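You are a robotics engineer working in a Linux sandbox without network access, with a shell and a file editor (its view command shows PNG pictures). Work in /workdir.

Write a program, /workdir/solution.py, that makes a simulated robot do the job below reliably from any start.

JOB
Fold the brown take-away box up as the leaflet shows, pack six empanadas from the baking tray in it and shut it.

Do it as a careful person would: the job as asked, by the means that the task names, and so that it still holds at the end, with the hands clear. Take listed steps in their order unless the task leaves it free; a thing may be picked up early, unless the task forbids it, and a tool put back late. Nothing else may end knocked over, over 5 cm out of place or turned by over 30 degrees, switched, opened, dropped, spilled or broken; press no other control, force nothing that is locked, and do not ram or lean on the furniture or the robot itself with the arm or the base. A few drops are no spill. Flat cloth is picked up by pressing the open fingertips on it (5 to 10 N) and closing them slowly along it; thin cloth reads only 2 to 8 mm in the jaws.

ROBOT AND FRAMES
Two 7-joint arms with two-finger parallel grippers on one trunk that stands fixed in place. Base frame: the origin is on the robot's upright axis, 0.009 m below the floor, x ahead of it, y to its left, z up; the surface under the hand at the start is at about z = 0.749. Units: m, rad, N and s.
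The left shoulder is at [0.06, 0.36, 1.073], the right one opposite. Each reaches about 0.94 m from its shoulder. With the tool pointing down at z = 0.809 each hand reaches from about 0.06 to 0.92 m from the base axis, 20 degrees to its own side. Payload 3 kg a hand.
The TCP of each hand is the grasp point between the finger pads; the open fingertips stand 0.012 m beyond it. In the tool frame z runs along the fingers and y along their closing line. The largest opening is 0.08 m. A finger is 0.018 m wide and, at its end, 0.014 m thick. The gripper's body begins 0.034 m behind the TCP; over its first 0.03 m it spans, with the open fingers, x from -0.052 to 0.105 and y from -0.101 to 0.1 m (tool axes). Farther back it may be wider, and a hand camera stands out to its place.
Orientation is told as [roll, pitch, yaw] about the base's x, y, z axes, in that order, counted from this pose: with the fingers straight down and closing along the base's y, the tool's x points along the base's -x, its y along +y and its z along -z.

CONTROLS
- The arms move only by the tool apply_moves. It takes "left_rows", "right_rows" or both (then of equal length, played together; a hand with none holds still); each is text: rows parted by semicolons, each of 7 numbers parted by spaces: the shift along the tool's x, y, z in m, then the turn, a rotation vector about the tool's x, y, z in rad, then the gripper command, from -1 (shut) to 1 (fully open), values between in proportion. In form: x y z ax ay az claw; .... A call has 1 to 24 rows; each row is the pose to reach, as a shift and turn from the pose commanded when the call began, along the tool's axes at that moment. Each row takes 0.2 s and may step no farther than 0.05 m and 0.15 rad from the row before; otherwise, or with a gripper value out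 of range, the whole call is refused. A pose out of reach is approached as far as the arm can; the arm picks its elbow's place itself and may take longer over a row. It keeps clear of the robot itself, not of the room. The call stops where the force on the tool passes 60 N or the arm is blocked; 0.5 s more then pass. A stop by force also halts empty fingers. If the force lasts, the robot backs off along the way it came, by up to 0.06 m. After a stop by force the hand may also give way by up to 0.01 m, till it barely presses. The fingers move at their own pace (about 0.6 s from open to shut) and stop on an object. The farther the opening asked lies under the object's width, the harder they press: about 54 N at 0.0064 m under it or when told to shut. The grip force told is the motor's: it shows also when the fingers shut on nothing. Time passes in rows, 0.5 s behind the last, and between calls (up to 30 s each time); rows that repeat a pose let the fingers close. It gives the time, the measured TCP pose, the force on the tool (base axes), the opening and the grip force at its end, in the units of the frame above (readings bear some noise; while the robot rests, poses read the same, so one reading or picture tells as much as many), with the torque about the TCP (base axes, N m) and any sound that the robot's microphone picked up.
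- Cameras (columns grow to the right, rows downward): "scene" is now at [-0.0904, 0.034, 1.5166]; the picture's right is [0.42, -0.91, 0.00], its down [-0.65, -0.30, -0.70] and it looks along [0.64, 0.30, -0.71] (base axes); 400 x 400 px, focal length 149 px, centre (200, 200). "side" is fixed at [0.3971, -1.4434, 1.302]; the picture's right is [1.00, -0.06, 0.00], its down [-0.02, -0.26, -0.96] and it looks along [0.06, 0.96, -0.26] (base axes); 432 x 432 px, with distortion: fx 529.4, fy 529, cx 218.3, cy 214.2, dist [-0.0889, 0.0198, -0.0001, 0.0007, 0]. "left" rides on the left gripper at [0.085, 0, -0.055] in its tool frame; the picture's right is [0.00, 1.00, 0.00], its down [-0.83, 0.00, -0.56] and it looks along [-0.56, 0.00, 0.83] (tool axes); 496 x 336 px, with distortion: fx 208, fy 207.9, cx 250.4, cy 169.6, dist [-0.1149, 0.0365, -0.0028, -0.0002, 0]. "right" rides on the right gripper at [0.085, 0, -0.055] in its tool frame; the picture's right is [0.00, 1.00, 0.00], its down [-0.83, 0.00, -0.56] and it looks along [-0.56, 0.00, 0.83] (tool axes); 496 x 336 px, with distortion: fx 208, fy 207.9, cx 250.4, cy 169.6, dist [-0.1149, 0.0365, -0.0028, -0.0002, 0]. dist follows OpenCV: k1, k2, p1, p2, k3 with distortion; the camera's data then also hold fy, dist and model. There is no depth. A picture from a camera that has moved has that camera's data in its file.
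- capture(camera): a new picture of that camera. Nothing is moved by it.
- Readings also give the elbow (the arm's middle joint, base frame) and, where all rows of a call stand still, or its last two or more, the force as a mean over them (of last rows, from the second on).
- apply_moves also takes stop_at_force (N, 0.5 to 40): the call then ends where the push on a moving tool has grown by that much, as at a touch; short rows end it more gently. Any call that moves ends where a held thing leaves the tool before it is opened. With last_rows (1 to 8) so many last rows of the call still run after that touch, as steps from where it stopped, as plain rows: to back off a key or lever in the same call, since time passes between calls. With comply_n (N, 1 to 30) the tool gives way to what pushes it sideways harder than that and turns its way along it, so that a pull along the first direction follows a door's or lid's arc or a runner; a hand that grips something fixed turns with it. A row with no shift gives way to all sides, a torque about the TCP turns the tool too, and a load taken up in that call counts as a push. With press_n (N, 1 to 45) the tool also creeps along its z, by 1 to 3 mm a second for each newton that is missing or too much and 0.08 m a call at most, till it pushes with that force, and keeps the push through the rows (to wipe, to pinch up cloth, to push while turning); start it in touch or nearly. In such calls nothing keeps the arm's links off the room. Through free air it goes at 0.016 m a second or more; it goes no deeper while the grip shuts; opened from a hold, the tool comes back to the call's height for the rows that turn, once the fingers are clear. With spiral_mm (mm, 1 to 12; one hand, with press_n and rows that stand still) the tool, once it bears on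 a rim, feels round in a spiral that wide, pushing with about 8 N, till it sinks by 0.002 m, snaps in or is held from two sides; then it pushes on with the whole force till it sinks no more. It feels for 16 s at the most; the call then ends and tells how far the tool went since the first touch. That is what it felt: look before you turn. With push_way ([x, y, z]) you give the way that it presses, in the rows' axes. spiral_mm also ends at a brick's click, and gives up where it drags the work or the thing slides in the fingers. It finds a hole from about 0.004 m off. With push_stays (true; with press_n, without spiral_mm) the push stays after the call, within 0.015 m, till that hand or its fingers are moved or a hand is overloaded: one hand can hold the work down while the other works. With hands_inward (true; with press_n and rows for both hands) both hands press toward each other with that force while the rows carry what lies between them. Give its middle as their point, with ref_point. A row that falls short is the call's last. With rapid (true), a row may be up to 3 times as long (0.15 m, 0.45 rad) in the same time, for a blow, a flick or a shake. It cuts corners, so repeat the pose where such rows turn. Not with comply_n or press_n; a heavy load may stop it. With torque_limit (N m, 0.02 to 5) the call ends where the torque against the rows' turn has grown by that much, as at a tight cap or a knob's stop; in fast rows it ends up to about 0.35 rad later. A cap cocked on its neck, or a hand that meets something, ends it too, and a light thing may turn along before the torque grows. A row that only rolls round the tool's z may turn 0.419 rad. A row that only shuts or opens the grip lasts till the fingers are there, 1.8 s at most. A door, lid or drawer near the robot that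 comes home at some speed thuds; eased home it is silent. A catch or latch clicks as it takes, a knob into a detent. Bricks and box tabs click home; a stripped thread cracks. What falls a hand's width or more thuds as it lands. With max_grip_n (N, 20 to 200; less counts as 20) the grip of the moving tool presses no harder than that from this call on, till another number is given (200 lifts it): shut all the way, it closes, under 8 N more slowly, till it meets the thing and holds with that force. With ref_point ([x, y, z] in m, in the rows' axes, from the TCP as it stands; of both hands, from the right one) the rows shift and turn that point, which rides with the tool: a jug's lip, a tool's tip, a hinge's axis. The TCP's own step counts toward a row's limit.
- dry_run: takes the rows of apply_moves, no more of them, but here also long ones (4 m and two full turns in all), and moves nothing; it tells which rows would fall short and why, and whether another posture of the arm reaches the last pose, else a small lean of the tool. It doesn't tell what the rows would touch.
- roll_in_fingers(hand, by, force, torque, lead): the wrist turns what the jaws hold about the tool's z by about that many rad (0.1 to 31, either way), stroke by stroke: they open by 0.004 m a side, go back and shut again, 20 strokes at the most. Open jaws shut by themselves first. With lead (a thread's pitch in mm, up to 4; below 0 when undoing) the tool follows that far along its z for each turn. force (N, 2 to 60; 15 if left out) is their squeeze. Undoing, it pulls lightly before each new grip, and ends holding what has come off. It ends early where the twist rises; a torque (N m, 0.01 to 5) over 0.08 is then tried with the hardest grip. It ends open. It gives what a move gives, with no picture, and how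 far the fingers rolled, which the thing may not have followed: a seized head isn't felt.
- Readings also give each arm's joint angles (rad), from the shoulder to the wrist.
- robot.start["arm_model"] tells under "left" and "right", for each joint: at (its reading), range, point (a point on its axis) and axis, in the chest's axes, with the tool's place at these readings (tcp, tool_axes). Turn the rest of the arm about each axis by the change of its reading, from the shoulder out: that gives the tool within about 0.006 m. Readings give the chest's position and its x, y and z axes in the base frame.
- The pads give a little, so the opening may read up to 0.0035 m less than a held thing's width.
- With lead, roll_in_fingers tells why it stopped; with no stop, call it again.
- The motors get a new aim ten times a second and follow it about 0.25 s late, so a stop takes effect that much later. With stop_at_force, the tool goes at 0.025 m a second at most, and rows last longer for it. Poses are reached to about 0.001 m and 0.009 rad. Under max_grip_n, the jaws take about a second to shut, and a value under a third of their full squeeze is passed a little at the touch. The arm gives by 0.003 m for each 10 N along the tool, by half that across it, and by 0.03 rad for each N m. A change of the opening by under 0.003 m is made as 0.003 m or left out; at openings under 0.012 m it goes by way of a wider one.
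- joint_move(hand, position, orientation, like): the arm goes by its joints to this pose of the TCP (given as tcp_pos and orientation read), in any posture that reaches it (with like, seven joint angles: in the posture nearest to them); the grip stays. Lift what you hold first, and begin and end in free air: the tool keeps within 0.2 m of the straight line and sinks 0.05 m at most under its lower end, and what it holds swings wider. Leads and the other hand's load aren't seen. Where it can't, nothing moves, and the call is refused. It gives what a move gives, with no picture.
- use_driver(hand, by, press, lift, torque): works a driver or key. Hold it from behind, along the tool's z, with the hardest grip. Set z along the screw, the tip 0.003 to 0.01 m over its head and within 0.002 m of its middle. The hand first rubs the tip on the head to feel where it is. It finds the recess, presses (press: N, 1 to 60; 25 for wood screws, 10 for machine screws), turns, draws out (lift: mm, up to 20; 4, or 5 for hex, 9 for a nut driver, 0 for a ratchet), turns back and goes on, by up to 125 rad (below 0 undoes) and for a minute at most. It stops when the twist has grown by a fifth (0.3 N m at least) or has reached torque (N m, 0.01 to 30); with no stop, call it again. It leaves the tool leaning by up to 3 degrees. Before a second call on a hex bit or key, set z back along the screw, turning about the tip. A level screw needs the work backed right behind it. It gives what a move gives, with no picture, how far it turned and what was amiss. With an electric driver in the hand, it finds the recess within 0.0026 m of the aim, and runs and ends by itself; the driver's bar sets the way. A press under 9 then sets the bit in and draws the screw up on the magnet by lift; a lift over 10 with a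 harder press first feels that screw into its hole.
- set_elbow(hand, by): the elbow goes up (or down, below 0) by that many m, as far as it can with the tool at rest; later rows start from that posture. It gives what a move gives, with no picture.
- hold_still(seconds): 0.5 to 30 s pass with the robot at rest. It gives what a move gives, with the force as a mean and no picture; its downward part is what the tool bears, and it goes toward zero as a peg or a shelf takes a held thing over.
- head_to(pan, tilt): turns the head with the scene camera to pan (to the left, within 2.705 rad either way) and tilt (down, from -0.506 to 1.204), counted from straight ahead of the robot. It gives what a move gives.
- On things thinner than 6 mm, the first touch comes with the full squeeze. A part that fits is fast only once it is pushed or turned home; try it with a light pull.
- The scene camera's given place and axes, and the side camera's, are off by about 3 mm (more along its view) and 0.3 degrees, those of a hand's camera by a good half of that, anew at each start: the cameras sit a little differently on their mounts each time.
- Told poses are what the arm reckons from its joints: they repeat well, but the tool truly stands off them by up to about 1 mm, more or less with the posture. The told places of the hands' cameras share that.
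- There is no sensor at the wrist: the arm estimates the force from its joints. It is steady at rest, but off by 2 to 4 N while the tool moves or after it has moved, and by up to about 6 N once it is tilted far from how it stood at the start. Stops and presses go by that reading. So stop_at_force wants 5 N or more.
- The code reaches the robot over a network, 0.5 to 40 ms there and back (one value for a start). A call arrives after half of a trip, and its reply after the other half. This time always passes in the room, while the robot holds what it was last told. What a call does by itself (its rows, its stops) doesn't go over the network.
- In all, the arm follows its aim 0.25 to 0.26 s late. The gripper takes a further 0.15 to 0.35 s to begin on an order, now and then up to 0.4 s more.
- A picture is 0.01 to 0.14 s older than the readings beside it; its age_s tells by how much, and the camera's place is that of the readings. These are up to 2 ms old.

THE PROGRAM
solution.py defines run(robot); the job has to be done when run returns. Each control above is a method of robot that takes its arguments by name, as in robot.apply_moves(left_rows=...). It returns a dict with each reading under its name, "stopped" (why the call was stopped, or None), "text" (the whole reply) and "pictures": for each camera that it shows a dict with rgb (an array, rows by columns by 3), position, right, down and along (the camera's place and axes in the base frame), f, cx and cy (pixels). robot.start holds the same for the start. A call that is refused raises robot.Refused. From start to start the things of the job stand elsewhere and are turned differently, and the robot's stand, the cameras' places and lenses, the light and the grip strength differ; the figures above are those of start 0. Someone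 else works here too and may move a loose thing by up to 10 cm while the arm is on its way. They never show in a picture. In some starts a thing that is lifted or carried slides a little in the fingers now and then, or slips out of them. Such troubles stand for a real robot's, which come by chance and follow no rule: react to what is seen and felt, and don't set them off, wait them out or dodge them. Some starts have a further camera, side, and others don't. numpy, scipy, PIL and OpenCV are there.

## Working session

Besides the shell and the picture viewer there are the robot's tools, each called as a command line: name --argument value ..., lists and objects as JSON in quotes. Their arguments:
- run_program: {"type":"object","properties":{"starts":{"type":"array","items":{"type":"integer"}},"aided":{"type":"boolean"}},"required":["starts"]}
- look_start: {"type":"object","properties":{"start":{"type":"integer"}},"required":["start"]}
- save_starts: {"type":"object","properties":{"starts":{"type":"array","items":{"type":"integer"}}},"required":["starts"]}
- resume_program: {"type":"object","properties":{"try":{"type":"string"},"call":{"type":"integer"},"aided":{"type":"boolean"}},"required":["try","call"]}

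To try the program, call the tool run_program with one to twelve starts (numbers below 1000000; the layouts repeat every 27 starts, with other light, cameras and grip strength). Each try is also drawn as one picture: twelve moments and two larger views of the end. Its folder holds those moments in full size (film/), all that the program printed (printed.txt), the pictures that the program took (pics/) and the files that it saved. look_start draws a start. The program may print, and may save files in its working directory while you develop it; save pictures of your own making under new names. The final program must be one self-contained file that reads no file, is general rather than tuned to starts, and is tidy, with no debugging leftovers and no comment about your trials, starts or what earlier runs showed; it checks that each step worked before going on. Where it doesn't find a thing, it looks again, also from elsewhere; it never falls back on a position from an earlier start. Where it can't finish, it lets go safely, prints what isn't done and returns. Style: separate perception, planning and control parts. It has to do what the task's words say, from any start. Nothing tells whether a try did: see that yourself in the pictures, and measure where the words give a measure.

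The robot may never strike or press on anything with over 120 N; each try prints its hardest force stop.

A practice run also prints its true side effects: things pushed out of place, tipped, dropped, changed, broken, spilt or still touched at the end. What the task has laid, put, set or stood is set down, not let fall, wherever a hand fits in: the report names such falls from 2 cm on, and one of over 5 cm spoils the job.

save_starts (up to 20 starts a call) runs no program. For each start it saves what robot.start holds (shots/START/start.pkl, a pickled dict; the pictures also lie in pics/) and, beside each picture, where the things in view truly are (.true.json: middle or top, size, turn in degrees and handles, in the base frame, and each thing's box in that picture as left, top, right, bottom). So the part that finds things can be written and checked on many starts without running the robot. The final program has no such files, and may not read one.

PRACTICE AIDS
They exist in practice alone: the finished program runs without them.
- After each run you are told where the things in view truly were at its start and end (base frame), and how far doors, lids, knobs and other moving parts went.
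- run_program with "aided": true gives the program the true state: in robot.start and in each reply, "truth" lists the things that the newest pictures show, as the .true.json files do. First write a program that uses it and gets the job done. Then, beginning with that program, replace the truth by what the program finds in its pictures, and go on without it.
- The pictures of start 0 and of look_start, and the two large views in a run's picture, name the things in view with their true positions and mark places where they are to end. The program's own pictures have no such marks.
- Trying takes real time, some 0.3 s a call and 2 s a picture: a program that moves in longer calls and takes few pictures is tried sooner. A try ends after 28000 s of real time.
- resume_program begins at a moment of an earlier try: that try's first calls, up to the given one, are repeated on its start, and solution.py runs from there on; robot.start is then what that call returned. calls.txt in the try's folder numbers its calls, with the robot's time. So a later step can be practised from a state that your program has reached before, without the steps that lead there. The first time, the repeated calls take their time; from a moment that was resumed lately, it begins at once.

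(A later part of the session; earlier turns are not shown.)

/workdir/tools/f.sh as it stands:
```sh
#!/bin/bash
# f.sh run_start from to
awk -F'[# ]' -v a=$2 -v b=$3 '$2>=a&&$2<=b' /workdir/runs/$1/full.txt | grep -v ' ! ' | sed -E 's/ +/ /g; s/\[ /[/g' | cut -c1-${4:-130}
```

```bash
cd /workdir && cat src/s2_perception.py
```

```text
# ======================================================================
# Perception
# ======================================================================

# Colours are told apart by their warmth: log(red / blue), counted from white.
TABLE_WARMTH, CARD_WARMTH, PASTRY_WARMTH = -0.13, 0.17, 0.72
BLEED = 0.4                               # pixels by which blur widens bright card
PAD_MIDDLE = vec(0.0002, 0.005, 0.0016)   # of a pad's picture, tool axes, y from its face
RIMS = {name: np.insert(along_outline(panel.outline, 0.006), 2, CARD / 2, axis=1)
        for name, panel in PANELS.items()}


def sample(image, pixels, outside=0.0):
    """Values of an image at pixel places that need not be whole."""
    return ndimage.map_coordinates(image, [pixels[..., 1] - 0.5, pixels[..., 0] - 0.5],
                                   order=1, cval=outside, output=np.float32)


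def fill(mask, pixels):
    cv2.fillPoly(mask, [np.round((pixels - 0.5) * 8).astype(np.int32)], 1, shift=3)


class View:
    """A picture with its camera's geometry and the kind of each pixel."""

    def __init__(self, picture):
        self.rgb = cv2.GaussianBlur(picture['rgb'].astype(np.float32), (0, 0), 0.7)
        self.shape = self.rgb.shape[:2]
        self.position = np.array(picture['position'], float)
        self.axes = np.array([picture[k] for k in ('right', 'down', 'along')], float)
        self.focal = vec(picture['f'], picture.get('fy', picture['f']))
        self.centre = vec(picture['cx'], picture['cy'])
        self.dist = np.array(picture.get('dist', np.zeros(5)), float)
        self.warmth = np.log((self.rgb[..., 0] + 4) / (self.rgb[..., 2] + 4))
        self.seen = np.ones(self.shape, bool)
        self.card = self.table = self.evidence = None

    def classify(self, white, solids):
        """Sorts the pixels, given white's warmth and the corners of what blocks the view."""
        hidden = np.zeros(self.shape, np.uint8)
        for corners in solids:
            if ((corners - self.position) @ self.axes[2]).min() > 0:
                fill(hidden, cv2.convexHull(self.project(corners).astype(np.float32))[:, 0])
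        self.seen = hidden == 0
        self.warmth = self.warmth - white
        reddish = np.log((self.rgb[..., 0] + 4) / (self.rgb[..., 1] + 4)) > white / 2 - 0.06
        self.card = self.seen & reddish & (self.warmth > CARD_WARMTH)
        self.table = self.seen & (self.warmth < TABLE_WARMTH)
        self.evidence = np.where(self.card, 1.0, np.where(self.table, -1.0, -0.4)) * self.seen

    def project(self, points):
        local = (np.asarray(points, float) - self.position) @ self.axes.T
        flat = local[..., :2] / np.maximum(local[..., 2:], 0.01)
        x, y = np.clip(flat[..., 0], -2, 2), np.clip(flat[..., 1], -2, 2)
        k1, k2, p1, p2, k3 = self.dist
        r2 = np.minimum(x * x + y * y, 3.2)
        radial = 1 + r2 * (k1 + r2 * (k2 + r2 * k3))
        skew = np.stack([2 * p1 * x * y + p2 * (r2 + 2 * x * x), p1 * (r2 + 2 * y * y) + 2 * p2 * x * y], -1)
        return (flat * radial[..., None] + skew) * self.focal + self.centre

    def rays(self, pixels):
        flat = ((np.asarray(pixels, float) - self.centre) / self.focal).reshape(-1, 1, 2)
        flat = cv2.undistortPoints(flat, np.eye(3), self.dist)[:, 0]
        return np.insert(flat, 2, 1.0, axis=1) @ self.axes

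    def on_level(self, pixels, z):
        rays = self.rays(pixels)
        return self.position + rays * ((z - self.position[2]) / rays[:, 2:])

    def near(self, image, point, radius):
        """The median of an image round the place where a point shows."""
        u, v = self.project(point).astype(int)
        return float(np.median(image[v - radius:v + radius, u - radius:u + radius]))


class Grid:
    """Square cells on a level plane of the base frame."""

    def __init__(self, middle, half, cell):
        self.cell = cell
        self.corner = np.asarray(middle[:2]) - half
        steps = (np.arange(int(2 * half / cell)) + 0.5) * cell
        x, y = np.meshgrid(self.corner[0] + steps, self.corner[1] + steps)
        self.points = np.dstack([x, y, np.full_like(x, middle[2])])

    def cells(self, points):
        return (np.asarray(points)[..., :2] - self.corner) / self.cell

    def gather(self, view, image):
        return sample(image.astype(np.float32), view.project(self.points))


def block(pose, xs, ys, zs):
    return pose.pos + np.array([(x, y, z) for x in xs for y in ys for z in zs]) @ pose.axes.T


def finger_solids(pose):
    half = pose.width / 2
    return [np.vstack([block(pose, (-0.012, 0.012), (s * (half - 0.003), s * (half + 0.017)), (TIP + 0.003,)),
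                       block(pose, (-0.013, 0.013), (s * (half - 0.003), s * (half + 0.031)), (-0.036,))])
            for s in (-1, 1)]


def hand_solids(pose):
    """Convex pieces, as their corners, that cover a hand."""
    return finger_solids(pose) + [block(pose, (-0.055, 0.032), (-0.106, 0.106), (-0.032, -0.06))]


def arm_solids(pose):
    """The same for a hand with its camera and wrist."""
    return hand_solids(pose) + [block(pose, (-0.055, 0.035), (-0.106, 0.106), (-0.06, -0.11)),
                                block(pose, (0.0, 0.11), (-0.025, 0.025), (-0.03, -0.11)),
                                block(pose, (-0.07, 0.07), (-0.07, 0.07), (-0.11, -0.27))]


def mount_error(view, pose):
    """How far a hand's camera sits off its told place, in tool axes, by its two black pads."""
    brightness = view.rgb.max(2)
    pixels, areas = [], []
    for s in (-1, 1):
        pad = pose.pos + pose.axes @ (PAD_MIDDLE * (1, s, 1) + (0, s * pose.width / 2, 0))
        dark = view.near(brightness, pad, 8)
        light = view.near(brightness, finger_shaft(pose, s), 4)
        blobs, _ = ndimage.label(ndimage.binary_opening(brightness < dark + 0.35 * (light - dark), np.ones((7, 7))))
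        u, v = view.project(pad).astype(int)
        rows, columns = np.nonzero(blobs == blobs[v, u])
        pixels.append((columns.mean() + 0.5, rows.mean() + 0.5))
        areas.append(len(rows))
    rays = view.rays(pixels) @ pose.axes
    if max(areas) > 1.08 * min(areas) or rays[1, 1] - rays[0, 1] < 0.1:
        return None
    depth = (pose.width + 2 * PAD_MIDDLE[1]) / (rays[1, 1] - rays[0, 1])
    error = PAD_MIDDLE * (1, 0, 1) - depth * rays.mean(0) - (view.position - pose.pos) @ pose.axes
    return error if np.linalg.norm(error) < 0.01 else None


def finger_shaft(pose, side):
    return pose.pos + pose.axes @ vec(0.003, side * (pose.width / 2 + 0.012), -0.016)


def rims(box):
    """The rim points of each panel, and its normal, in the base frame."""
    return {name: (box.to_base(RIMS[name] @ axes.T + shift), box.axes @ axes[:, 2])
            for name, (axes, shift) in box.folds().items()}


def silhouette(view, panel_rims):
    mask = np.zeros(view.shape, np.uint8)
    for points, _ in panel_rims.values():
        fill(mask, view.project(points))
    return mask


def likeness(box, views):
    """Pixels of card that the box explains, less those that it covers wrongly."""
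    panel_rims = rims(box)
    return sum(view.evidence[silhouette(view, panel_rims) > 0].sum() for view in views)


def outline_offsets(view, panel_rims, reach):
    """Searches across the box's expected outline for the card's true edge.

    For each rim point it gives the outward direction in the picture, how many pixels out
    the edge lies, whether one was found, and whether the point is on the visible outline.
    """
    mask = silhouette(view, panel_rims)
    pixels, normals = [], []
    for points, normal in panel_rims.values():
        here = view.project(points)
        along = np.roll(here, -1, 0) - np.roll(here, 1, 0)
        out = along[:, ::-1] * (1, -1) / (np.linalg.norm(along, axis=1, keepdims=True) + 1e-9)
        out *= np.round(sample(mask, here - 2.5 * out) - sample(mask, here + 2.5 * out))[:, None]
        thickness = np.abs(((view.project(points + normal * CARD / 2) - here) * out).sum(1, keepdims=True))
        pixels.append(here + out * thickness)
        normals.append(out)
    pixels, normals = np.vstack(pixels), np.vstack(normals)
    steps = np.arange(-reach - 3, reach + 3.1, 0.5)
    lines = pixels[:, None] + steps[:, None] * normals[:, None]
    shown = normals.any(1) & (sample(view.seen, lines[:, np.abs(steps) < 5]).min(1) > 0.99)
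    warmth = np.minimum(sample(view.warmth, lines), 0.5)
    rows = np.arange(len(lines))[:, None]
    drop = ndimage.correlate1d(sample(view.evidence, lines), np.repeat([1, 0, -1], [6, 1, 6]) / 6, axis=1)
    best = 6 + np.argmax((drop - 0.5 * np.abs(steps) / reach)[:, 6:-6], 1)[:, None]
    edge = warmth[rows, best + np.arange(-6, 7)]
    inside, outside = edge[:, :2].mean(1, keepdims=True), edge[:, -2:].mean(1, keepdims=True)
    share = np.clip((edge - outside) / np.maximum(inside - outside, 0.05), 0, 1)
    offsets = steps[best[:, 0]] + (share.sum(1) - 6.5) * 0.5 - BLEED
    found = shown & (drop[rows, best][:, 0] > 0.9)
    return normals, offsets, found, shown


def fit_box(prior, views, spreads):
    """Fits the box's outline to the pictures.

    spreads tells which values may change and by about how much. It gives the box
    and the share of its visible outline on which an edge of card then lies.
    """
    names = list(spreads)
    spread = np.array([spreads[name] for name in names], float)
    box, agreement = prior, 0.0
    for reach in (16, 16, 12, 8, 6, 4, 4, 3):
        panel_rims = rims(box)
        points = [np.vstack([p for p, _ in moved.values()]) for moved in [panel_rims] + [
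            rims(box.changed({name: box[name] + 0.01 * spreads[name]})) for name in names]]
        slopes, offsets, visible = [], [], 1
        for view in views:
            normals, offset, found, shown = outline_offsets(view, panel_rims, reach)
            across = (view.project(np.array(points)[:, found]) * normals[found]).sum(2)
            slopes.append((across[1:] - across[0]).T / 0.01)
            offsets.append(offset[found])
            visible += shown.sum()
        slopes, offsets = np.vstack(slopes), np.concatenate(offsets)
        back = np.array([prior[name] - box[name] for name in names]) / spread
        step = np.zeros(len(names))
        for _ in range(4):
            weight = 0.2 / (1 + ((offsets - slopes @ step) / (reach / 3)) ** 2)
            step = np.linalg.solve(slopes.T * weight @ slopes + np.eye(len(names)),
                                   slopes.T @ (weight * offsets) + back)
        box = box.changed({name: box[name] + change for name, change in zip(names, step * spread)})
        agreement = (np.abs(offsets - slopes @ step) < 2.5).sum() / max(visible, 40)
    return box, agreement


def search_box(box, views, half, turns):
    """Slides and turns the box's picture over the table till it covers the card best."""
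    grid = Grid(box.origin, half + 0.5, 0.005)
    evidence = sum(grid.gather(view, view.evidence) for view in views)
    patch = Grid(box.origin, 0.5, grid.cell)
    best = (-np.inf, box)
    for change in turns:
        turned = box.changed({'yaw': box['yaw'] + change})
        shape = np.zeros(patch.points.shape[:2], np.uint8)
        for points, _ in rims(turned).values():
            fill(shape, patch.cells(points))
        _, score, _, place = cv2.minMaxLoc(cv2.matchTemplate(evidence, shape.astype(np.float32), cv2.TM_CCORR))
        if score > best[0]:
            x, y = box.origin[:2] + np.array(place) * grid.cell - half
            best = (score, turned.changed({'x': x, 'y': y}))
    return best[1]


def signed_distance(mask, cell):
    """How far each cell is from the mask; below zero inside it."""
    if not mask.any():
        return np.ones(mask.shape, np.float32)
    return ((ndimage.distance_transform_edt(~mask) - ndimage.distance_transform_edt(mask)) * cell).astype(np.float32)


def large_parts(mask, cells):
    labels, count = ndimage.label(mask)
    return [labels == k for k in 1 + np.flatnonzero(np.bincount(labels.ravel(), minlength=count + 1)[1:] >= cells)]


class Room:
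    """The table's top and what stands on it, as seen from above."""

    def __init__(self, views, box):
        self.grid = grid = Grid(box.origin, 0.9, 0.005)
        weights = [grid.gather(view, view.seen) / np.linalg.norm(grid.points - view.position, axis=2) ** 4
                   for view in views]

        def share(images):
            return sum(w * grid.gather(view, image) for w, view, image in zip(weights, views, images)) / (
                sum(weights) + 1e-9)

        bare = ndimage.binary_opening(share([view.table for view in views]) > 0.4)
        rows, columns = np.nonzero(sum(large_parts(bare, 0.03 / grid.cell ** 2), np.zeros(bare.shape)))
        if not len(rows):
            raise Trouble('the table is not seen')
        middle, size, angle = cv2.minAreaRect(grid.points[rows, columns, :2].astype(np.float32))
        self.middle, self.half, self.axes = vec(*middle), vec(*size) / 2, about_z(angle)[:2, :2]
        covered = bare.astype(np.uint8)
        for points, _ in rims(box).values():
            fill(covered, grid.cells(points))
        things = ndimage.binary_opening((covered == 0) & (self.on_table(grid.points) > 0.03), np.ones((7, 7)))
        pastry = share([view.warmth > PASTRY_WARMTH for view in views]) > 0.5
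        parts = large_parts(things, 0.005 / grid.cell ** 2)
        trays = [part for part in parts if pastry[part].mean() > 0.1 and part.sum() * grid.cell ** 2 < 0.12]
        if not trays:
            raise Trouble('the baking tray is not seen')
        tray = max(trays, key=lambda part: pastry[part].sum())
        self.tray = grid.points[tray].mean(0)
        self.tray_distance = signed_distance(tray, grid.cell)
        self.tall_distance = signed_distance((sum(parts) > 0) & ~tray, grid.cell)

    @property
    def to_wall(self):
        lengthwise = self.axes[:, np.argmax(self.half)]
        return vec(*lengthwise, 0) * np.sign((self.tray[:2] - self.middle) @ lengthwise)

    def on_table(self, points):
        """How far points lie inside the table's edges."""
        return (self.half - np.abs((points[..., :2] - self.middle) @ self.axes)).min(-1)

    def from_wall(self, points):
        """How far points are from the wall in which the table ends beyond the tray."""
        return self.half.max() - (points[..., :2] - self.middle) @ self.to_wall[:2]

    def off_wall(self, point, gap):
        """The nearest point that keeps a gap to that wall."""
        return point - self.to_wall * max(0.0, gap - self.from_wall(point))

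    def from_tray(self, points):
        return sample(self.tray_distance, self.grid.cells(points), 1.0)

    def from_tall(self, points):
        """How far points are from the leaflet and any other thing of unknown height."""
        return sample(self.tall_distance, self.grid.cells(points), 1.0)


class Eyes:
    """Takes pictures and keeps each camera's white and mounting."""

    def __init__(self, robot, arms):
        self.robot, self.arms = robot, arms
        self.whites = {hand: [] for hand in HANDS}
        self.mounts = {hand: [] for hand in HANDS}

    def view(self, camera):
        view = View(self.robot.capture(camera=camera)['pictures'][camera])
        poses = {hand: self.arms.pose(hand) for hand in HANDS}
        if camera not in HANDS:
            view.classify(np.median(view.warmth), arm_solids(poses['left']) + arm_solids(poses['right']))
            return view
        pose = poses[camera]
        if pose.width > OPEN - 0.004 or not self.whites[camera]:
            self.whites[camera] += [view.near(view.warmth, finger_shaft(pose, s), 5) for s in (-1, 1)]
            error = mount_error(view, pose)
            self.mounts[camera] += [] if error is None else [error]
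        if self.mounts[camera]:
            view.position += pose.axes @ np.median(self.mounts[camera], 0)
        view.classify(np.median(self.whites[camera][:4]), hand_solids(pose) + arm_solids(poses[OTHER[camera]]))
        return view


POSE_SPREADS = {'x': 0.02, 'y': 0.02, 'yaw': 5.0}
AGREED = 0.7    # share of the outline that a good fit explains


def find_blank(views, level):
    """The flat blank's rough place anywhere in front of the robot."""
    return search_box(Box({'x': 0.55, 'y': 0.0, 'z': level, 'yaw': 0.0}), views, 0.7, range(-180, 180, 4))


def search_creases(box, views, unsure):
    """Tries the angles of the creases that may have moved; it gives the box that covers the card best."""
    def score(option):
        return likeness(option, views) - 2 * sum(abs(option[name] - box[name]) for name in unsure)

    angles = [np.arange(low, high + 1, 5.0 * len(unsure) - 2) for low, high in unsure.values()]
    return max((box.changed(dict(zip(unsure, option))) for option in product(*angles)), key=score)


def track_box(box, views, unsure):
    """Finds the box again near where it was; unsure gives the range of each crease that may have moved."""
    spreads = {**POSE_SPREADS, **{name: 3.0 for name in PANELS if box[name]}, **dict.fromkeys(unsure, 8.0)}
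    best = (box, 0.0)
    for half in (0.0, 0.15):
        guess = search_box(best[0], views, half, range(-36, 37, 4)) if half else search_creases(box, views, unsure)
        guess, _ = fit_box(guess, views, POSE_SPREADS)
        best = max(best, fit_box(search_creases(guess, views, unsure), views, spreads), key=lambda result: result[1])
        if best[1] > AGREED + 0.1:
            break
    box, agreement = best
    if unsure:      # a camera that is a little off must not pass for a raised flap
        levelled, _ = fit_box(box, views, {**spreads, 'z': 0.004})
        box = box.changed({name: levelled[name] for name in unsure})
    return box, agreement


Pastry = namedtuple('Pastry', 'middle yaw length width')
PASTRY_RIM = 0.0115     # height over the table at which an empanada is widest


def from_pastry(pastry, points):
    """About how far points lie outside an empanada's oval, seen from above."""
    local = (np.asarray(points)[..., :2] - pastry.middle[:2]) @ about_z(pastry.yaw)[:2, :2] + 1e-9
    half = vec(pastry.length, pastry.width) / 2
    radius = np.linalg.norm(local / half, axis=-1)
    return radius * (radius - 1) / np.linalg.norm(local / half ** 2, axis=-1)


def match_ovals(grid, evidence):
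    """Explains the evidence for pastry on a grid with ovals, the best fitting first."""
    patch = Grid(np.zeros(3), 22.6 * grid.cell, grid.cell).points
    ovals = [Pastry(np.zeros(3), yaw, 0.09, 0.045) for yaw in range(0, 180, 10)]
    kernels = []
    for oval in ovals:
        gap = from_pastry(oval, patch)
        inside, ring = gap < -0.001, (gap > 0.003) & (gap < 0.011)
        kernels.append((inside / inside.sum() - 0.5 * ring / ring.sum()).astype(np.float32))
    found, evidence = [], evidence.copy()
    while len(found) < 12:
        scores = np.array([cv2.filter2D(evidence, -1, kernel) for kernel in kernels])
        k, row, column = np.unravel_index(scores.argmax(), scores.shape)
        if scores[k, row, column] < 0.8:
            break
        found.append(ovals[k]._replace(middle=grid.points[row, column]))
        evidence[from_pastry(found[-1], grid.points) < 0] = -1
    return found


def measure_pastry(view, mask, level):
    """The place and size of an empanada from its pixels."""
    contours = cv2.findContours(mask.astype(np.uint8), cv2.RETR_EXTERNAL, cv2.CHAIN_APPROX_NONE)[0]
    outline = view.on_level(max(contours, key=cv2.contourArea)[:, 0] + 0.5, level)
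    moments = cv2.moments(1000 * outline[:, :2].astype(np.float32))
    yaw = heading((moments['mu20'] - moments['mu02'], 2 * moments['mu11'])) / 2
    local = outline @ about_z(yaw)
    return Pastry(about_z(yaw) @ (local.min(0) + local.max(0)) / 2, yaw, *np.ptp(local, axis=0)[:2])


def pastry_pixels(view, box):
    """Pastry is warmer than the card behind it, and upright card is warmer than flat card."""
    panel_rims = rims(box)
    upright = {name: rim for name, rim in panel_rims.items() if abs(rim[1][2]) < 0.7}
    on_card, on_wall = (cv2.dilate(silhouette(view, part), np.ones((7, 7))) > 0 for part in (panel_rims, upright))
    flat = view.warmth[view.card & on_card & ~on_wall]
    card = np.percentile(flat, 30) if len(flat) > 2000 else 0.45
    least = np.select([on_wall, on_card], [card + 0.38, card + 0.22], 0.45)
    return ndimage.binary_opening(view.seen & (view.warmth > least))


def find_pastries(view, box):
    """The empanadas that a picture shows, in the box or outside it."""
    mask = pastry_pixels(view, box)
    level = box['z'] + PASTRY_RIM
    grid = Grid(view.on_level(view.centre, level)[0], 0.33, 0.003)
    steep = np.linalg.norm(grid.points - view.position, axis=2) < 2.3 * (view.position[2] - level)
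    ovals = match_ovals(grid, grid.gather(view, np.where(mask, 1.0, -1.0) * view.seen) * steep)
    if not ovals:
        return []
    points = view.on_level(np.stack([columns, rows], 1) + 0.5, level)
    gaps = np.array([from_pastry(oval, points) for oval in ovals])
    owners = np.full(view.shape, -1)
    owners[rows, columns] = np.where(gaps.min(0) < 0.012, gaps.argmin(0), -1)
    return [measure_pastry(view, owners == k, level) for k in range(len(ovals))
            if np.percentile(view.warmth[owners == k], 75) > PASTRY_WARMTH]
```

```bash
cd /workdir && cat src/s5_fold.py
```

```text
# ======================================================================
# Control: folding
# ======================================================================

GIVE = 2300.0   # newtons with which a hand presses for each metre that its aim lies deeper


def fingertips_at(point, axes, width=None):
    return Pose(np.asarray(point, float) - axes[:, 2] * TIP, axes, width)


def hold_down(bench, hand, y, force):
    """Presses the open fingertips on the flat card at y, the hand's camera toward the box's floor."""
    axes = about_z(-90 * np.sign(y)) @ DOWN
    bench.hover(hand, (0, y), axes)
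    bench.look([hand])
    bench.go(hand, Pose(vec(0, y, HOVER), axes), fingertips_at((0, y, CARD + 0.007), axes), step=0.03)
    bench.go(hand, fingertips_at((0, y, CARD - force / GIVE), axes), step=0.003)


def pinch(bench, hand):
    """Shuts the jaws gently on a piece of card, and checks that it is between them."""
    bench.go(hand, Pose(width=0.0), max_grip_n=20)
    if not 0.001 < bench.arms.pose(hand).width < 0.012:
        raise Trouble('the jaws missed the card')


def slide_box(bench, goal):
    """Takes the box by a side that stands up and slides it over the table."""
    planner = bench.planner
    spots = [vec(sx * (SIDE_X + 0.04 * cos(bench.box['side', sx])), 0, 0.028)
             for sx in (-1, 1) if bench.box['side', sx] > 60]
    hand, spot = min(((hand, spot) for hand in HANDS for spot in spots), key=lambda option: max(
        planner.stretch(option[0], box.to_base(option[1])) for box in (bench.box, goal)))
    axes = bench.upright(hand, spot, 90)
    bench.rest(OTHER[hand])
    bench.hover(hand, spot, axes)
    bench.look([hand])
    bench.go(hand, Pose(vec(*spot[:2], HOVER), axes, 0.05), fingertips_at(spot, axes), step=0.03)
    pinch(bench, hand)
    bench.box = bench.box.changed({name: goal[name] for name in POSE_SPREADS})
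    bench.go(hand, fingertips_at(spot, axes), step=0.008, swing=0.03)
    bench.go(hand, Pose(width=OPEN))
    bench.hover(hand, spot, axes)
    bench.look([hand])


def make_room(bench):
    """Slides the box where the next step needs it, once there is a side to take it by; tells whether it did."""
    goal = max(bench.box['side', sx] for sx in (-1, 1)) > 60 and bench.planner.work_place(bench.box, bench.steps_left)
    if goal:
        slide_box(bench, goal)
    return bool(goal)


class Crease:
    """Folds a flap up between the jaws of one hand.

    The inner finger stands on the card beside the crease and the hand rocks about it,
    while the outer finger lifts the flap's edge and then pushes the flap over.
    """

    def __init__(self, bench, name, length):
        self.bench, self.arms, self.name, self.length = bench, bench.arms, name, length
        self.hinge = vec(*PANELS[name].hinge, CARD)
        self.outward = vec(*PANELS[name].outward, 0)
        self.hand = bench.planner.nearer_hand(bench.box.to_base(self.hinge))
        self.upright = bench.upright(self.hand, self.hinge, heading(self.outward) + 90)
        self.inner = np.sign(self.upright[:, 1] @ -self.outward)
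        self.pivot = self.tilt = 0.0
        self.width = OPEN
        self.sink = np.zeros(3)     # how far the aim lies beyond the card

    def pose(self, lift=None):
        axes = turn(np.cross(self.outward, (0, 0, 1)), self.tilt) @ self.upright
        corner = self.hinge - self.outward * self.pivot + (self.sink if lift is None else (0, 0, lift))
        return Pose(corner - axes @ vec(0, self.inner * (self.width / 2 + FINGER), TIP), axes, self.width)

    def measured_tilt(self):
        return np.degrees(np.arcsin(-self.inner * self.arms.pose(self.hand).axes[2, 1]))

    def keep_pressing(self, force):
        """Corrects the aim so that the hand presses straight down with this force."""
        excess = self.arms.force(self.hand) @ self.bench.box.axes - (0, 0, force)
        excess[:2] -= np.clip(excess[:2], -3, 3)
        self.sink += np.clip(0.0002 * excess, -0.002, 0.0015)

    def angle(self):
        """Looks from both sides at how far the flap stands up."""
        bench = self.bench
        bench.rest(OTHER[self.hand])
        bench.hover(self.hand, self.hinge - 0.08 * self.outward, self.upright)
        inside = bench.eyes.view(self.hand)
        bench.hover(self.hand, self.hinge + 0.01 * self.outward, self.upright)
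        bench.look([self.hand], {self.name: (0, 110)}, [inside])
        return max(bench.box[self.name], 0.0)

    def stand(self, force):
        self.width, self.sink = OPEN - 0.001, vec(0, 0, -force / GIVE)
        self.bench.go(self.hand, self.pose(HOVER - TIP), self.pose(0.06), self.pose(0.006), step=0.03, max_grip_n=200)
        self.bench.go(self.hand, self.pose(), step=0.003)

    def jog(self, change):
        self.width = min(self.arms.pose(self.hand).width + change, OPEN)
        self.bench.go(self.hand, *[self.pose()] * 3)

    def load(self, force):
        for _ in range(6):
            self.keep_pressing(force)
            self.bench.go(self.hand, self.pose())
            if abs(self.arms.force(self.hand)[2] - force) < 4:
                break

    def leave(self):
        pos, axes, width = self.pose(0.002)
        self.bench.go(self.hand, *[Pose(pos, axes, width)] * 3, *[Pose(pos + (0, 0, 0.002), axes, OPEN)] * 3,
                      Pose(pos + (0, 0, 0.01) + self.outward * 0.01), Pose(pos + (0, 0, 0.08) + self.outward * 0.02))

    def stand_on_both_fingers(self, force):
        """Rocks the hand till the inner finger bears most of the load with the outer one still on the table."""
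        level = self.measured_tilt()
        for lean in (1.5,) + (0.5,) * 7:
            self.tilt += lean
            self.keep_pressing(force)
            self.bench.go(self.hand, self.pose())
            if self.measured_tilt() - level > 0.2:
                break
        self.tilt -= self.measured_tilt() - level + 0.7
        self.bench.go(self.hand, self.pose())

    def meet_edge(self):
        """Shuts the jaws on the edge; too hard a squeeze would shoot the blank out from under the inner finger."""
        for ease in (0.004, 0.005, 0):
            for _ in range(8):
                self.jog(-0.003)
                if self.arms.grip(self.hand) > 3:
                    break
            if self.arms.grip(self.hand) < 24 or not ease:
                return
            self.jog(ease)

    def lift_edge(self, angle):
        """Squeezes the flap's edge against the outer pad and rocks the hand, so that the edge comes along."""
        bench, hand, light, firm = self.bench, self.hand, 28.0, 40.0
        height = self.length * sin(angle)
        flat = height < 0.005
        self.pivot = OPEN - 0.005 - self.length * cos(angle) + FINGER
        self.tilt = -2.0 if flat else np.interp(height, (0.012, 0.023), (3.0, 10.0))
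        self.stand(0.8 * light)
        self.load(light)
        if flat:
            self.stand_on_both_fingers(light)
        self.meet_edge()
        self.load(firm)
        last_tilt = 370 * self.length if flat else 32   # a flat edge is on the pad's very end and soon creeps off
        while self.tilt < last_tilt and self.arms.grip(hand) > 2:
            for change in (-0.003, -0.004):
                if 2 < self.arms.grip(hand) < 10.5:
                    self.jog(change)
            self.tilt += 3 if self.tilt < 9 else 1.5
            self.keep_pressing(firm)
            bench.go(hand, self.pose())
        if self.arms.grip(hand) > 2:
            self.arms.wait(3)
        self.leave()

    def push_over(self, angle, farthest):
        """Shuts the jaws round the raised flap till it leans in by so much that it springs back upright."""
        bench, hand, length, force = self.bench, self.hand, self.length, 28.0

        def least_tilt(fold):
            """The tilt that keeps the flap's edge between the outer pad and the hand's body."""
            return np.clip(np.degrees(np.arcsin((length * sin(min(fold, 90)) - 0.029) / 0.075)), 0, 20)

        self.tilt = least_tilt(angle)
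        self.pivot = min(0.05 + FINGER, (OPEN - 0.006 + FINGER - length * cos(angle - self.tilt)) / cos(self.tilt))
        self.stand(force)
        path, width = [], self.width
        for fold in np.arange(angle, farthest + 0.01, 0.5):
            tilt = np.clip(0.6 * (fold - 70), least_tilt(fold), 25)
            on_pad = (self.pivot * sin(tilt) + (PAD if fold - tilt < 90 else 0.001)) / sin(fold - tilt)
            wanted = (self.pivot * cos(tilt) + min(length, on_pad) * cos(fold - tilt)
                      + (on_pad < length) * CARD / 2 / sin(fold - tilt) - FINGER - 0.001)
            while width - wanted > (0.0036 if fold < farthest - 0.5 else 0.0015):
                width -= 0.0036
                path.append((tilt, width, fold))
        for k in range(0, len(path), 3):
            bench.go(hand, *[self.pose() for self.tilt, self.width, _ in path[k:k + 3] for _ in range(2)])
            self.keep_pressing(force)
        self.arms.wait(5)
        self.sink /= 2
        bench.go(hand, *[self.pose() for self.tilt, self.width, _ in
                         [point for point in reversed(path) if point[2] > 0.68 * (farthest - 13) - 10]])
        self.leave()

    def fold(self, enough, farthest):
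        """Works on the flap till it stays up by at least enough."""
        for _ in range(10):
            angle = self.angle()
            if angle >= enough:
                return
            if make_room(self.bench):
                continue
            try:
                if self.length * sin(angle) < 0.023:
                    self.lift_edge(angle)
                else:
                    self.push_over(angle, farthest)
                    farthest = min(farthest + 4, 165)
            except Trouble:
                self.bench.let_go(self.hand)
        raise Trouble('a flap does not stay up')


def fold_ear(bench, hand, sx, sy):
    """Turns an ear in round the end of its side, and squeezes the two together so that it stays."""
    axes = about_z(-90 * sy) @ DOWN

    def at(outer, beyond, width=0.079, z=0.025):
        """The outer finger so far inside the side's crease, both so far beyond the side's end."""
        return fingertips_at((sx * (SIDE_X - outer - width / 2), sy * (EAR_Y + beyond), z), axes, width)

    astride = at(-0.028, 0.045, z=0.014)
    bench.hover(hand, astride.pos, axes)
    bench.look([hand])
    bench.go(hand, Pose(vec(*astride.pos[:2], HOVER), axes), astride, step=0.03, max_grip_n=200)
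    bench.go(hand, at(0, 0.045, z=0.014), at(0.022, 0.035, z=0.016), *[at(0.036, 0.01, z=0.018)] * 6, step=0.006)
    bench.go(hand, at(0.036, 0.062), at(-0.02, 0.062, 0.052), step=0.02)
    bench.go(hand, at(-0.02, 0.012, 0.052), at(-0.02, 0.008, 0.046), at(-0.02, -0.028, 0.046),
             *[at(-0.011, -0.028, 0.034)] * 2, *[at(-0.003, -0.028, 0.0223)] * 22, step=0.006)
    bench.go(hand, *[at(-0.016, -0.028, 0.042)] * 3, at(-0.016, 0.022, 0.042), step=0.006)
    bench.go(hand, at(-0.016, 0.022, 0.042, HOVER - TIP))


def fold_ears(bench, sy):
    """Folds both ears of one end in while the other hand holds the blank."""
    hand, holder = bench.planner.hand_at[sy], bench.planner.hand_at[-sy]
    bench.hover(hand, (0, sy * HOLD_Y), about_z(-90 * sy) @ DOWN)
    hold_down(bench, holder, -sy * HOLD_Y, 26.0)
    for sx in (-1, 1):
        if bench.box['ear', sx, sy] < 60:
            fold_ear(bench, hand, sx, sy)
            bench.box = bench.box.changed({('ear', sx, sy): 89.0})
    bench.hover(hand, (0, sy * HOLD_Y), about_z(-90 * sy) @ DOWN)
    bench.look([hand], {('ear', sx, sy): (0, 120) for sx in (-1, 1)})
    bench.let_go(holder)
    if min(bench.box['ear', sx, sy] for sx in (-1, 1)) < 60:
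        raise Trouble('an ear does not stay in')


def raise_front_wall(bench, hand, upright):
    """Takes the upturned inner wall and swings the front wall up with it."""
    def at(angle, width, radius=0.055):
        axes = about_x(0.15 * angle) @ upright
        crease = vec(0, FRONT_Y + radius * cos(angle), CARD / 2 + radius * sin(angle))
        return Pose(crease - axes[:, 2] * 0.034, axes, width)

    flat = at(0, 0.07, INNER_Y - FRONT_Y)
    bench.hover(hand, flat.pos, upright)
    bench.look([hand])
    bench.go(hand, Pose(vec(*flat.pos[:2], HOVER), upright), flat, step=0.03)
    pinch(bench, hand)
    bench.go(hand, *[at(angle, 0) for angle in (*range(10, 81, 10), 88)], step=0.008)
    bench.arms.wait(4)
    eased = at(50, 0.04, 0.057)
    bench.go(hand, at(70, 0, 0.057), eased._replace(width=0), step=0.008)
    bench.go(hand, eased)
    bench.go(hand, Pose(eased.pos - eased.axes[:, 2] * 0.05), step=0.02)


def astride_front_wall(upright, y, z, lean, width):
    """The pose with the tip of the outer pad at y, z and the hand leaning out by lean."""
    axes = about_x(-lean) @ upright
    return Pose(vec(0, y, z) - axes @ vec(0, np.sign(upright[1, 1]) * width / 2, TIP), axes, width)


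def roll_inner_wall(bench, hand, upright):
    """The outer finger keeps the front wall up while the inner one rolls the inner wall over the ears."""
    def at(z, lean, width, y=0.108):
        return astride_front_wall(upright, y, z, lean, width)

    bench.go(hand, at(0.135, 0, 0.042, 0.21), at(0.045, 35, 0.042, 0.21), step=0.03, max_grip_n=200)
    bench.go(hand, at(0.045, 35, 0.042), step=0.006)
    stages = ((0.047, 25, 0.032), (0.042, 12, 0.032), (0.035, 4, 0.032), (0.029, 0, 0.028),
              (0.023, 0, 0.024), (0.018, 0, 0.024), (0.013, 0, 0.024))
    for (z, lean, _), stage in zip(stages, stages[1:]):
        for ease in (0.0, 0.004, 0.008):    # easing off frees ears that are caught under the wall
            bench.go(hand, *[at(z + ease, lean, stage[2])] * 5, at(*stage), step=0.002, swing=0.06)
            if bench.arms.force(hand)[2] < 22:
                break


def latch_inner_wall(bench, hand, upright):
    """Nips the inner wall flat, then presses its top down with the hand's body while the jaws guide the tabs."""
    arms = bench.arms

    def at(top, width):
        return fingertips_at((0, EAR_Y, top - BODY), upright, width)

    heard, slack = arms.clicks, 0.0
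    for _ in range(8):
        for _ in range(6):
            bench.go(hand, *[at(0.06, 0)] * 16, step=0.003, max_grip_n=200)
            width, squeeze = arms.pose(hand).width, arms.grip(hand)
            bench.go(hand, *[at(0.06, width + 0.004)] * 7)
            if width < 0.0082:
                break
        top, guide = 0.058, 0.0081 - 4 * width / max(squeeze, 20) + slack
        bench.go(hand, *[at(top, guide)] * 14)
        for force in (20, 32, 42, 48, 49, 50):
            top -= np.clip((force - arms.force(hand)[2]) / GIVE, -0.004, 0.008)
            bench.go(hand, *[at(top, guide)] * 5, step=0.002)
            if arms.clicks >= heard + 2 and force > 20:
                break
        slack += 0.0004 if arms.grip(hand) > 15 else -0.0005    # tight jaws brake the wall, loose ones miss the slots
        bench.go(hand, at(0.057, guide), *[at(0.06, 0.012)] * 7, step=0.004)
        if arms.clicks >= heard + 2:
            return
    raise Trouble('the tabs of the front wall did not click home')


def close_front_wall(bench):
    """Rolls the inner wall over the ears and locks its tabs while the other hand holds the blank."""
    hand, holder = bench.planner.hand_at[1], bench.planner.hand_at[-1]
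    upright = bench.upright(hand, vec(0, FRONT_Y, 0), 0)
    bench.hover(hand, (0, HOLD_Y), upright)
    hold_down(bench, holder, -HOLD_Y, 26.0)
    if bench.box['front'] < 25:
        raise_front_wall(bench, hand, upright)
    bench.box = bench.box.changed({'front': 50.0, 'top': 50.0, 'inner': 55.0})
    roll_inner_wall(bench, hand, upright)
    latch_inner_wall(bench, hand, upright)
    bench.box = bench.box.changed({'front': 90.0, 'top': 88.0, 'inner': 92.0, ('side', -1): 89.0, ('side', 1): 89.0})
    bench.let_go(hand)
    bench.let_go(holder)
    bench.look([hand], {'front': (0, 100)})
    if bench.box['front'] < 75:
        raise Trouble('the front wall does not stay up')
```

```bash
cd /workdir && cat src/s6_pack.py; cat tools/l.sh tools/g.sh tools/ed.py tools/t.py; cat runs/072_start6/log.txt
```

```text
# ======================================================================
# Control: packing
# ======================================================================

GRIP_HEIGHT = 0.0025    # of the fingertips over an empanada's underside
LOWEST_IN_BOX = 0.0105  # of the fingertips, with the hand's body just over the walls
OVER_TRAY, OVER_WALL = 0.039, 0.067     # of the fingertips that carry an empanada


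class Packer:
    """Lays the empanadas in the box, one by one, without denting them."""

    def __init__(self, bench):
        self.bench, self.arms, self.planner = bench, bench.arms, bench.planner
        self.hand = bench.planner.hand_at[1]
        self.length, self.width = 0.092, 0.046

    def seen_inside(self):
        """Looks into the box; it gives the empanadas there, in the box's frame."""
        bench = self.bench
        bench.hover(self.hand, (-0.005, 0), DOWN, height=0.19)
        bench.look([self.hand])
        seen = [Pastry(bench.box.from_base(pastry.middle), pastry.yaw - bench.box['yaw'], self.length, self.width)
                for pastry in find_pastries(bench.eyes.view(self.hand), bench.box)]
        return [pastry for pastry in seen if np.abs(pastry.middle).max() < SIDE_X]

    def seen_outside(self):
        box, room = self.bench.box, self.planner.room
        return [pastry for pastry in find_pastries(self.bench.eyes.view(self.hand), box)
                if np.abs(box.from_base(pastry.middle)).max() > SIDE_X + 0.01
                and min(room.on_table(pastry.middle), room.from_tall(pastry.middle[None])[0]) > 0]

    def find_next(self):
        """Looks over the tray, then all round it, for the empanada that is easiest to take."""
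        planner, hand, room = self.planner, self.hand, self.planner.room
        shoulder = planner.shoulders[hand]
        for aside, back, height in ((0, 0.08, 0.24), (0, 0.1, 0.36), (-15, 0.0, 0.3), (-35, 0.1, 0.36)):
            axes = about_z(heading(room.tray - shoulder) + aside * (1 if hand == 'left' else -1))
            spot = shoulder + axes[:, 0] * np.clip(planner.stretch(hand, room.tray) - back, 0.38, 0.66)
            spot = vec(*room.off_wall(spot, 0.17)[:2], self.bench.box['z'] + height)
            self.bench.travel(hand, Pose(spot, axes @ DOWN, OPEN))
            seen = self.seen_outside()
            if seen:
                return min(seen, key=lambda pastry: planner.stretch(hand, pastry.middle)
                           + 20 * np.linalg.norm(way_in(pastry, seen)))
        return None

    def grasp_axes(self, pastry, facing):
        """Tool axes astride an empanada, leaning as little as the arm's reach asks for."""
        yaw = facing + wrap(2 * (pastry.yaw - facing)) / 2
        for lean in range(0, 27, 2):
            axes = about_z(yaw) @ turn((0, 1, 0), -lean) @ DOWN
            if self.planner.stretch(self.hand, pastry.middle - (WRIST + TIP) * axes[:, 2]) < REACH:
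                break
        return axes

    def pick(self, pastry):
        """Looks closely at an empanada and grips it just firmly enough; tells whether it is held."""
        bench, arms, hand = self.bench, self.arms, self.hand

        def at(point, height, width=None):
            return fingertips_at((*point[:2], bench.box['z'] + height), axes, width)

        facing = heading(pastry.middle - self.planner.shoulders[hand] + 0.1 * self.planner.room.to_wall)
        for _ in range(4):
            aimed, axes = pastry.middle, self.grasp_axes(pastry, facing)
            facing = heading(-axes[:, 0])
            bench.travel(hand, at(aimed, 0.075, OPEN), max_grip_n=200)
            seen = self.seen_outside()
            pastry = min(seen, key=lambda option: np.linalg.norm(option.middle - aimed), default=None)
            if pastry is None or np.linalg.norm(pastry.middle - aimed) < 0.01:
                break
        if pastry is None or not (0.07 < pastry.length < 0.115 and 0.033 < pastry.width < 0.06):
            return False
        self.width = (pastry.width + pastry.length / 2) / 2
        self.length = 2 * self.width
        axes, entry = self.grasp_axes(pastry, facing), pastry.middle + way_in(pastry, seen)
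        arms.move(hand, [at(entry, 0.075, self.width + PLAY)] * 3 + [at(entry, 0.032)])
        arms.move(hand, [at(entry, -0.004)], 0.002, stop_at_force=6)
        floor = (arms.pose(hand).pos + axes[:, 2] * TIP)[2] - bench.box['z']
        if floor > 0.008 + HALF_FINGER * abs(axes[2, 0]):
            return False
        arms.move(hand, [at(entry, floor + GRIP_HEIGHT), at(pastry.middle, floor + GRIP_HEIGHT)], 0.004)
        return self.close_gently()

    def jog(self, change):
        self.arms.move(self.hand, [Pose(width=self.arms.pose(self.hand).width + change)] * 4)

    def close_gently(self):
        """Feels for the empanada a millimetre at a time.

        The jaws' least step is 3 mm, and they squeeze hard once the opening asked lies under
        the thing's width. So each touch is made by asking for 2.1 mm, which they round up.
        """
        self.jog(-0.005)
        for _ in range(8):
            self.jog(-0.0021)
            if self.arms.grip(self.hand) > 1.7:
                return True
            self.jog(0.005)
            self.jog(-0.003)
        return False

    def place(self, slot):
        """Carries the empanada low, lifts it over the wall and sets it down; tells whether it got there."""
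        bench, arms, hand = self.bench, self.arms, self.hand
        here = bench.in_box(arms.aim[hand]).pos
        gate = vec(slot[0], FRONT_Y + 0.07, 0)
        low = OVER_TRAY if here[1] > gate[1] else OVER_WALL

        def at(point, height):
            return fingertips_at((*point[:2], height), DOWN)

        bench.go(hand, Pose(vec(*here[:2], low + TIP)), step=0.01)
        bench.go(hand, at(gate, low), at(gate, OVER_WALL), at(slot, OVER_WALL), step=0.02, swing=0.1)
        if arms.grip(hand) < 0.7:
            return False
        box, agreement = track_box(bench.box, [bench.eyes.view(hand)], {})
        if agreement > AGREED - 0.15 and np.linalg.norm(box.to_base(slot) - bench.box.to_base(slot)) > 0.007:
            bench.box = box
        bench.go(hand, at(slot, OVER_WALL), at(slot, 0.03), step=0.01)
        bench.go(hand, at(slot, LOWEST_IN_BOX), step=0.002, stop_at_force=6)
        self.jog(0.005)
        bench.go(hand, at(slot, 0.08), step=0.015)
        return True

    def spread(self, slot, packed):
        """Pushes the empanadas next to a slot aside with the backs of the fingers."""
        bench, hand = self.bench, self.hand

        def at(y, z, width):
            return fingertips_at((slot[0], y, z), DOWN, width)

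        gap = max(slot[1] + np.arange(-0.02, 0.021, 0.002), key=lambda y: finger_room(packed, vec(slot[0], y, 0), 0, 0))
        bench.go(hand, at(gap, 0.06, 0), *[Pose()] * 4, at(gap, 0.03, 0))
        if bench.go(hand, at(gap, LOWEST_IN_BOX, 0), step=0.002, stop_at_force=6):
            path = np.linspace((gap, 0), (slot[1], self.width + 0.009), 9)[2:]
            bench.go(hand, *[at(y, LOWEST_IN_BOX, width) for y, width in path for _ in range(2)], *[Pose()] * 4)
            bench.go(hand, *[Pose(width=self.width - 0.01)] * 4)
        bench.go(hand, at(slot[1], 0.08, None), step=0.015)

    def pack(self):
        bench = self.bench
        bench.rest(OTHER[self.hand])
        count = 0
        for _ in range(3 * PORTION):
            packed = self.seen_inside()
            count = max(count, len(packed))
            slot = next_slot(packed, self.length)
            if len(packed) < PORTION and min(finger_room(packed, slot, 0, width) for width in (0, self.width)) < 0.002:
                self.spread(slot, packed)
                self.seen_inside()
            pastry = self.find_next() if min(count, len(packed)) < PORTION else None
            if pastry is None:
                break
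            if self.pick(pastry) and self.place(next_slot(packed, self.length)):
                count += 1
            else:
                bench.let_go(self.hand, self.width + PLAY)
        if count < PORTION:
            raise Trouble('only %d empanadas are in the box' % count)
#!/bin/bash
# l.sh n : compact logs of the last n runs
for d in $(ls -d /workdir/runs/*|tail -$1); do echo "--- $(basename $d)"; python - $d <<'PY'
import sys,re
o=''
for l in open(sys.argv[1]+'/log.txt'):
    l=l.rstrip(); m=re.match(r'#\d+ look ([\d. ]*?) *(?:d\[ *(-?\d+) +(-?\d+) +(-?\d+)\] y(-?\d+))?(?: ([A-Za-z].*))?$',l)
    if m and min(map(float,(m[1] or '1').split()))>0.75 and all(abs(int(m[i] or 0))<=4 for i in (2,3,4,5)): o+=' '+m[6]+';' if m[6] else ''
    elif ' == ' in l: o+=' |'+re.sub(r"[ ()']|== | t\d+ real\d+" if 'end' not in l else '== ','',l.replace('== ','').split(' t')[0] if 'end' not in l else l)
    elif 'left the tool' in l: o+='~'
    elif 'click, click' in l: o+=' CLICK'+l.split()[0]
    elif re.match(r'#\d+ in ',l): o+=' in%d'%l.split('T:')[0].count('(')
    elif 'pick True' in l: o+=' '+l.split()[3]+l.split()[6]
    elif 'slid to' in l: o+=' slid'+re.sub(r' +',' ',l.split('slid to')[1].split('miss')[0])
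    elif 'passed its limit' in l and ' ! ' in l: o+=' !%s:%s:%sN'%(l.split()[0],l.split()[2],re.search(r'limit at (\d+)',l)[1])
    elif 'survey' in l: o+=re.sub(r' +',' ',l.split('{')[0])
    else: o+='\n'+l[:170]
print(o.strip())
PY
tail -4 $d/printed.txt|cut -c1-200; done
#!/bin/bash
# g.sh run from to : very compact lines
tools/f.sh $1 $2 $3 200 | sed -E 's/^#([0-9]+) ([a-z_]{3})[a-z_]*:[0-9]+ [lr]\[/\1\2[/; s/ y-?[0-9]+//; s/ +$//' | grep -v 'ang\[\|let\[\|lea\[' 
def sub(f,a,b):
    import glob
    f=glob.glob('/workdir/src/'+f+'*')[0]; s=open(f).read(); assert s.count(a)==1,(f,a,s.count(a)); open(f,'w').write(s.replace(a,b))
def between(f,a,b,new):
    """replaces from the start of a up to (not including) b"""
    import glob
    f=glob.glob('/workdir/src/'+f+'*')[0]; s=open(f).read(); assert s.count(a)==1,(f,a,s.count(a)); i=s.index(a); j=s.index(b,i+1) if b else len(s); open(f,'w').write(s[:i]+new+s[j:])
import pickle, json, glob, os, time, sys
for _f in ('s1_geometry','s2_perception','s3_planning'):
    if os.path.exists(f'/workdir/src/{_f}.py'): exec(compile(open(f'/workdir/src/{_f}.py').read(),_f,'exec'))
np.set_printoptions(precision=4,suppress=True,linewidth=200)
def ori2R(o): return Rotation.from_euler('xyz',o).as_matrix()@DOWN
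def poseof(d,h): return Pose(np.array(d[h+'_tcp_pos']),ori2R(d[h+'_orientation']),d[h+'_width'])
TN={'right side':('side',-1),'left side':('side',1),'back wall':'back','front wall':'front','wall top':'top','inner wall':'inner','lid':'lid','lid flap':'flap','right lid wing':('wing',-1),'left lid wing':('wing',1),
'right back ear':('ear',-1,-1),'left back ear':('ear',1,-1),'right front ear':('ear',-1,1),'left front ear':('ear',1,1)}
PIV={'right side':(-0.106,0),'left side':(0.106,0),'back wall':(0,-0.1057),'front wall':(0,0.1056),'lid':(0,-0.158),'lid flap':(0,-0.361),'right lid wing':(-0.1025,-0.2597),'left lid wing':(0.1025,-0.2597)}
def alltruth(k): return list({(t['name'],tuple(t.get('centre',[0]))):t for f in glob.glob(f'/workdir/shots/{k}/pics/*.true.json') for t in json.load(open(f))['things']}.values())
def truebox(T):
    A=[];B=[];st={};zs=[];y0=None
    for t in T:
        if t['name'][20:] in TN: st[TN[t['name'][20:]]]=t['now']
    for t in T:
        n=t['name'][20:]
        if t['name']=='brown take-away box': A.append((0,0));B.append(t['centre'][:2]); y0=t['yaw']+180; zs+=[t['centre'][2]-CARD/2,t['foot_top_z'][0]]
        if n in PIV and ('lid' not in n or abs(st.get('back',0))<3): A.append(PIV[n]);B.append(t['pivot'][:2])
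    if y0 is None: return None
    A=np.array(A);B=np.array(B); a=A-A.mean(0);c=B-B.mean(0); w=0.01
    y=np.degrees(np.arctan2((a[:,0]*c[:,1]-a[:,1]*c[:,0]).sum()+w*sin(y0),(a*c).sum()+w*cos(y0)))
    o=B.mean(0)-about_z(y)[:2,:2]@A.mean(0)
    return Box({'x':o[0],'y':o[1],'z':np.mean(zs),'yaw':y,**st})
def overlay(v,box,s=1):
    im=cv2.resize(v.rgb[:,:,::-1].astype(np.uint8),None,fx=s,fy=s); im[cv2.resize((~v.seen).astype(np.uint8),None,fx=s,fy=s)>0]//=2
    for p,_ in rims(box).values(): cv2.polylines(im,[np.round((v.project(p)*s-.5)*8).astype(np.int32)],True,(0,0,255),1,cv2.LINE_AA,3)
    return im
def montage(ims,cols,out='/workdir/v/c.png'):
    H=max(i.shape[0] for i in ims);W=max(i.shape[1] for i in ims)
    ims=[np.pad(i,((0,H-i.shape[0]),(0,W-i.shape[1]),(0,0))) for i in ims]
    while len(ims)%cols: ims.append(ims[0]*0)
    cv2.imwrite(out,np.vstack([np.hstack(ims[r:r+cols]) for r in range(0,len(ims),cols)]))
def startviews(k,cal=True):
    d=pickle.load(open(f'/workdir/shots/{k}/start.pkl','rb')); P={h:poseof(d,h) for h in HANDS}; V={}
    for h in HANDS:
        v=V[h]=View(d['pictures'][h]); v.err=mount_error(v,P[h])
        if v.err is not None and cal: v.position+=P[h].axes@v.err
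        v.classify(np.mean([v.near(v.warmth,finger_shaft(P[h],s),5) for s in (-1,1)]),hand_solids(P[h])+arm_solids(P[OTHER[h]]))
    v=V['scene']=View(d['pictures']['scene']); v.classify(np.median(v.warmth),arm_solids(P['left'])+arm_solids(P['right']))
    return d,V
def loadview(f):
    d=pickle.load(open(f,'rb')); v=View({**d['pic'],'rgb':cv2.imdecode(d['pic']['rgb'],1)}); v.position=d['position']; P={h:Pose(*p) for h,p in d['poses'].items()}; c=d['cam']
    if c in HANDS: v.classify(d['white'],hand_solids(P[c])+arm_solids(P[OTHER[c]]))
    else: v.classify(np.median(v.warmth),arm_solids(P['left'])+arm_solids(P['right']))
    v.d=d; v.poses=P; v.raw=cv2.imdecode(d['pic']['rgb'],1)[:,:,::-1].copy(); return v
def runviews(r): return sorted(glob.glob(f'/workdir/runs/{r}/view*.pkl'))
#657 == lid t987 real756
#661 look 0.99 d[ 1 -1  0] y-0 inn 92(0) bac 0(0) lid -0(0) S+ 90(0) E++ 84(0)
#669 peek lift_by_f  FR [1 0 0] FL [ 1  1 -1]
#677 look 0.98 d[ 0 -2  0] y-0 bac 17(17) lid -3(-2)
#690 peek swing_up  FR [-1 -2  0] FL [ 0  0 -1]
#693 peek tuck_wing  FR [-2 -1 -1] FL [-1  1  0]
#701 peek tuck_wing  FR [-2  0  1] FL [ 1  1 -1]
#704 peek tuck_wing  FR [ 3 -2  1] FL [-3  1  0]
#708 peek tuck_wing  FR [1 1 1] FL [-1  2  0]
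#711 peek tuck_wing  FR [-2  0  0] FL [ 2  1 -1]
#715 peek tuck_wing  FR [-1 -1  0] FL [ 1  1 -1]
#721 peek tuck_flap  FR [ 0 -1  0] FL [-1  4 -1]
#724 peek tuck_flap  FR [-2 -4  7] FL [ 0  7 -5]
#728 peek tuck_flap  FR [-2  0  3] FL [-1  1  2]
#732 peek tuck_flap  FR [-2  0 -1] FL [-1  1  2]
#735 peek tuck_flap  FR [-2  0 -1] FL [-1  1  2]
#735 == end t1140 real967
```

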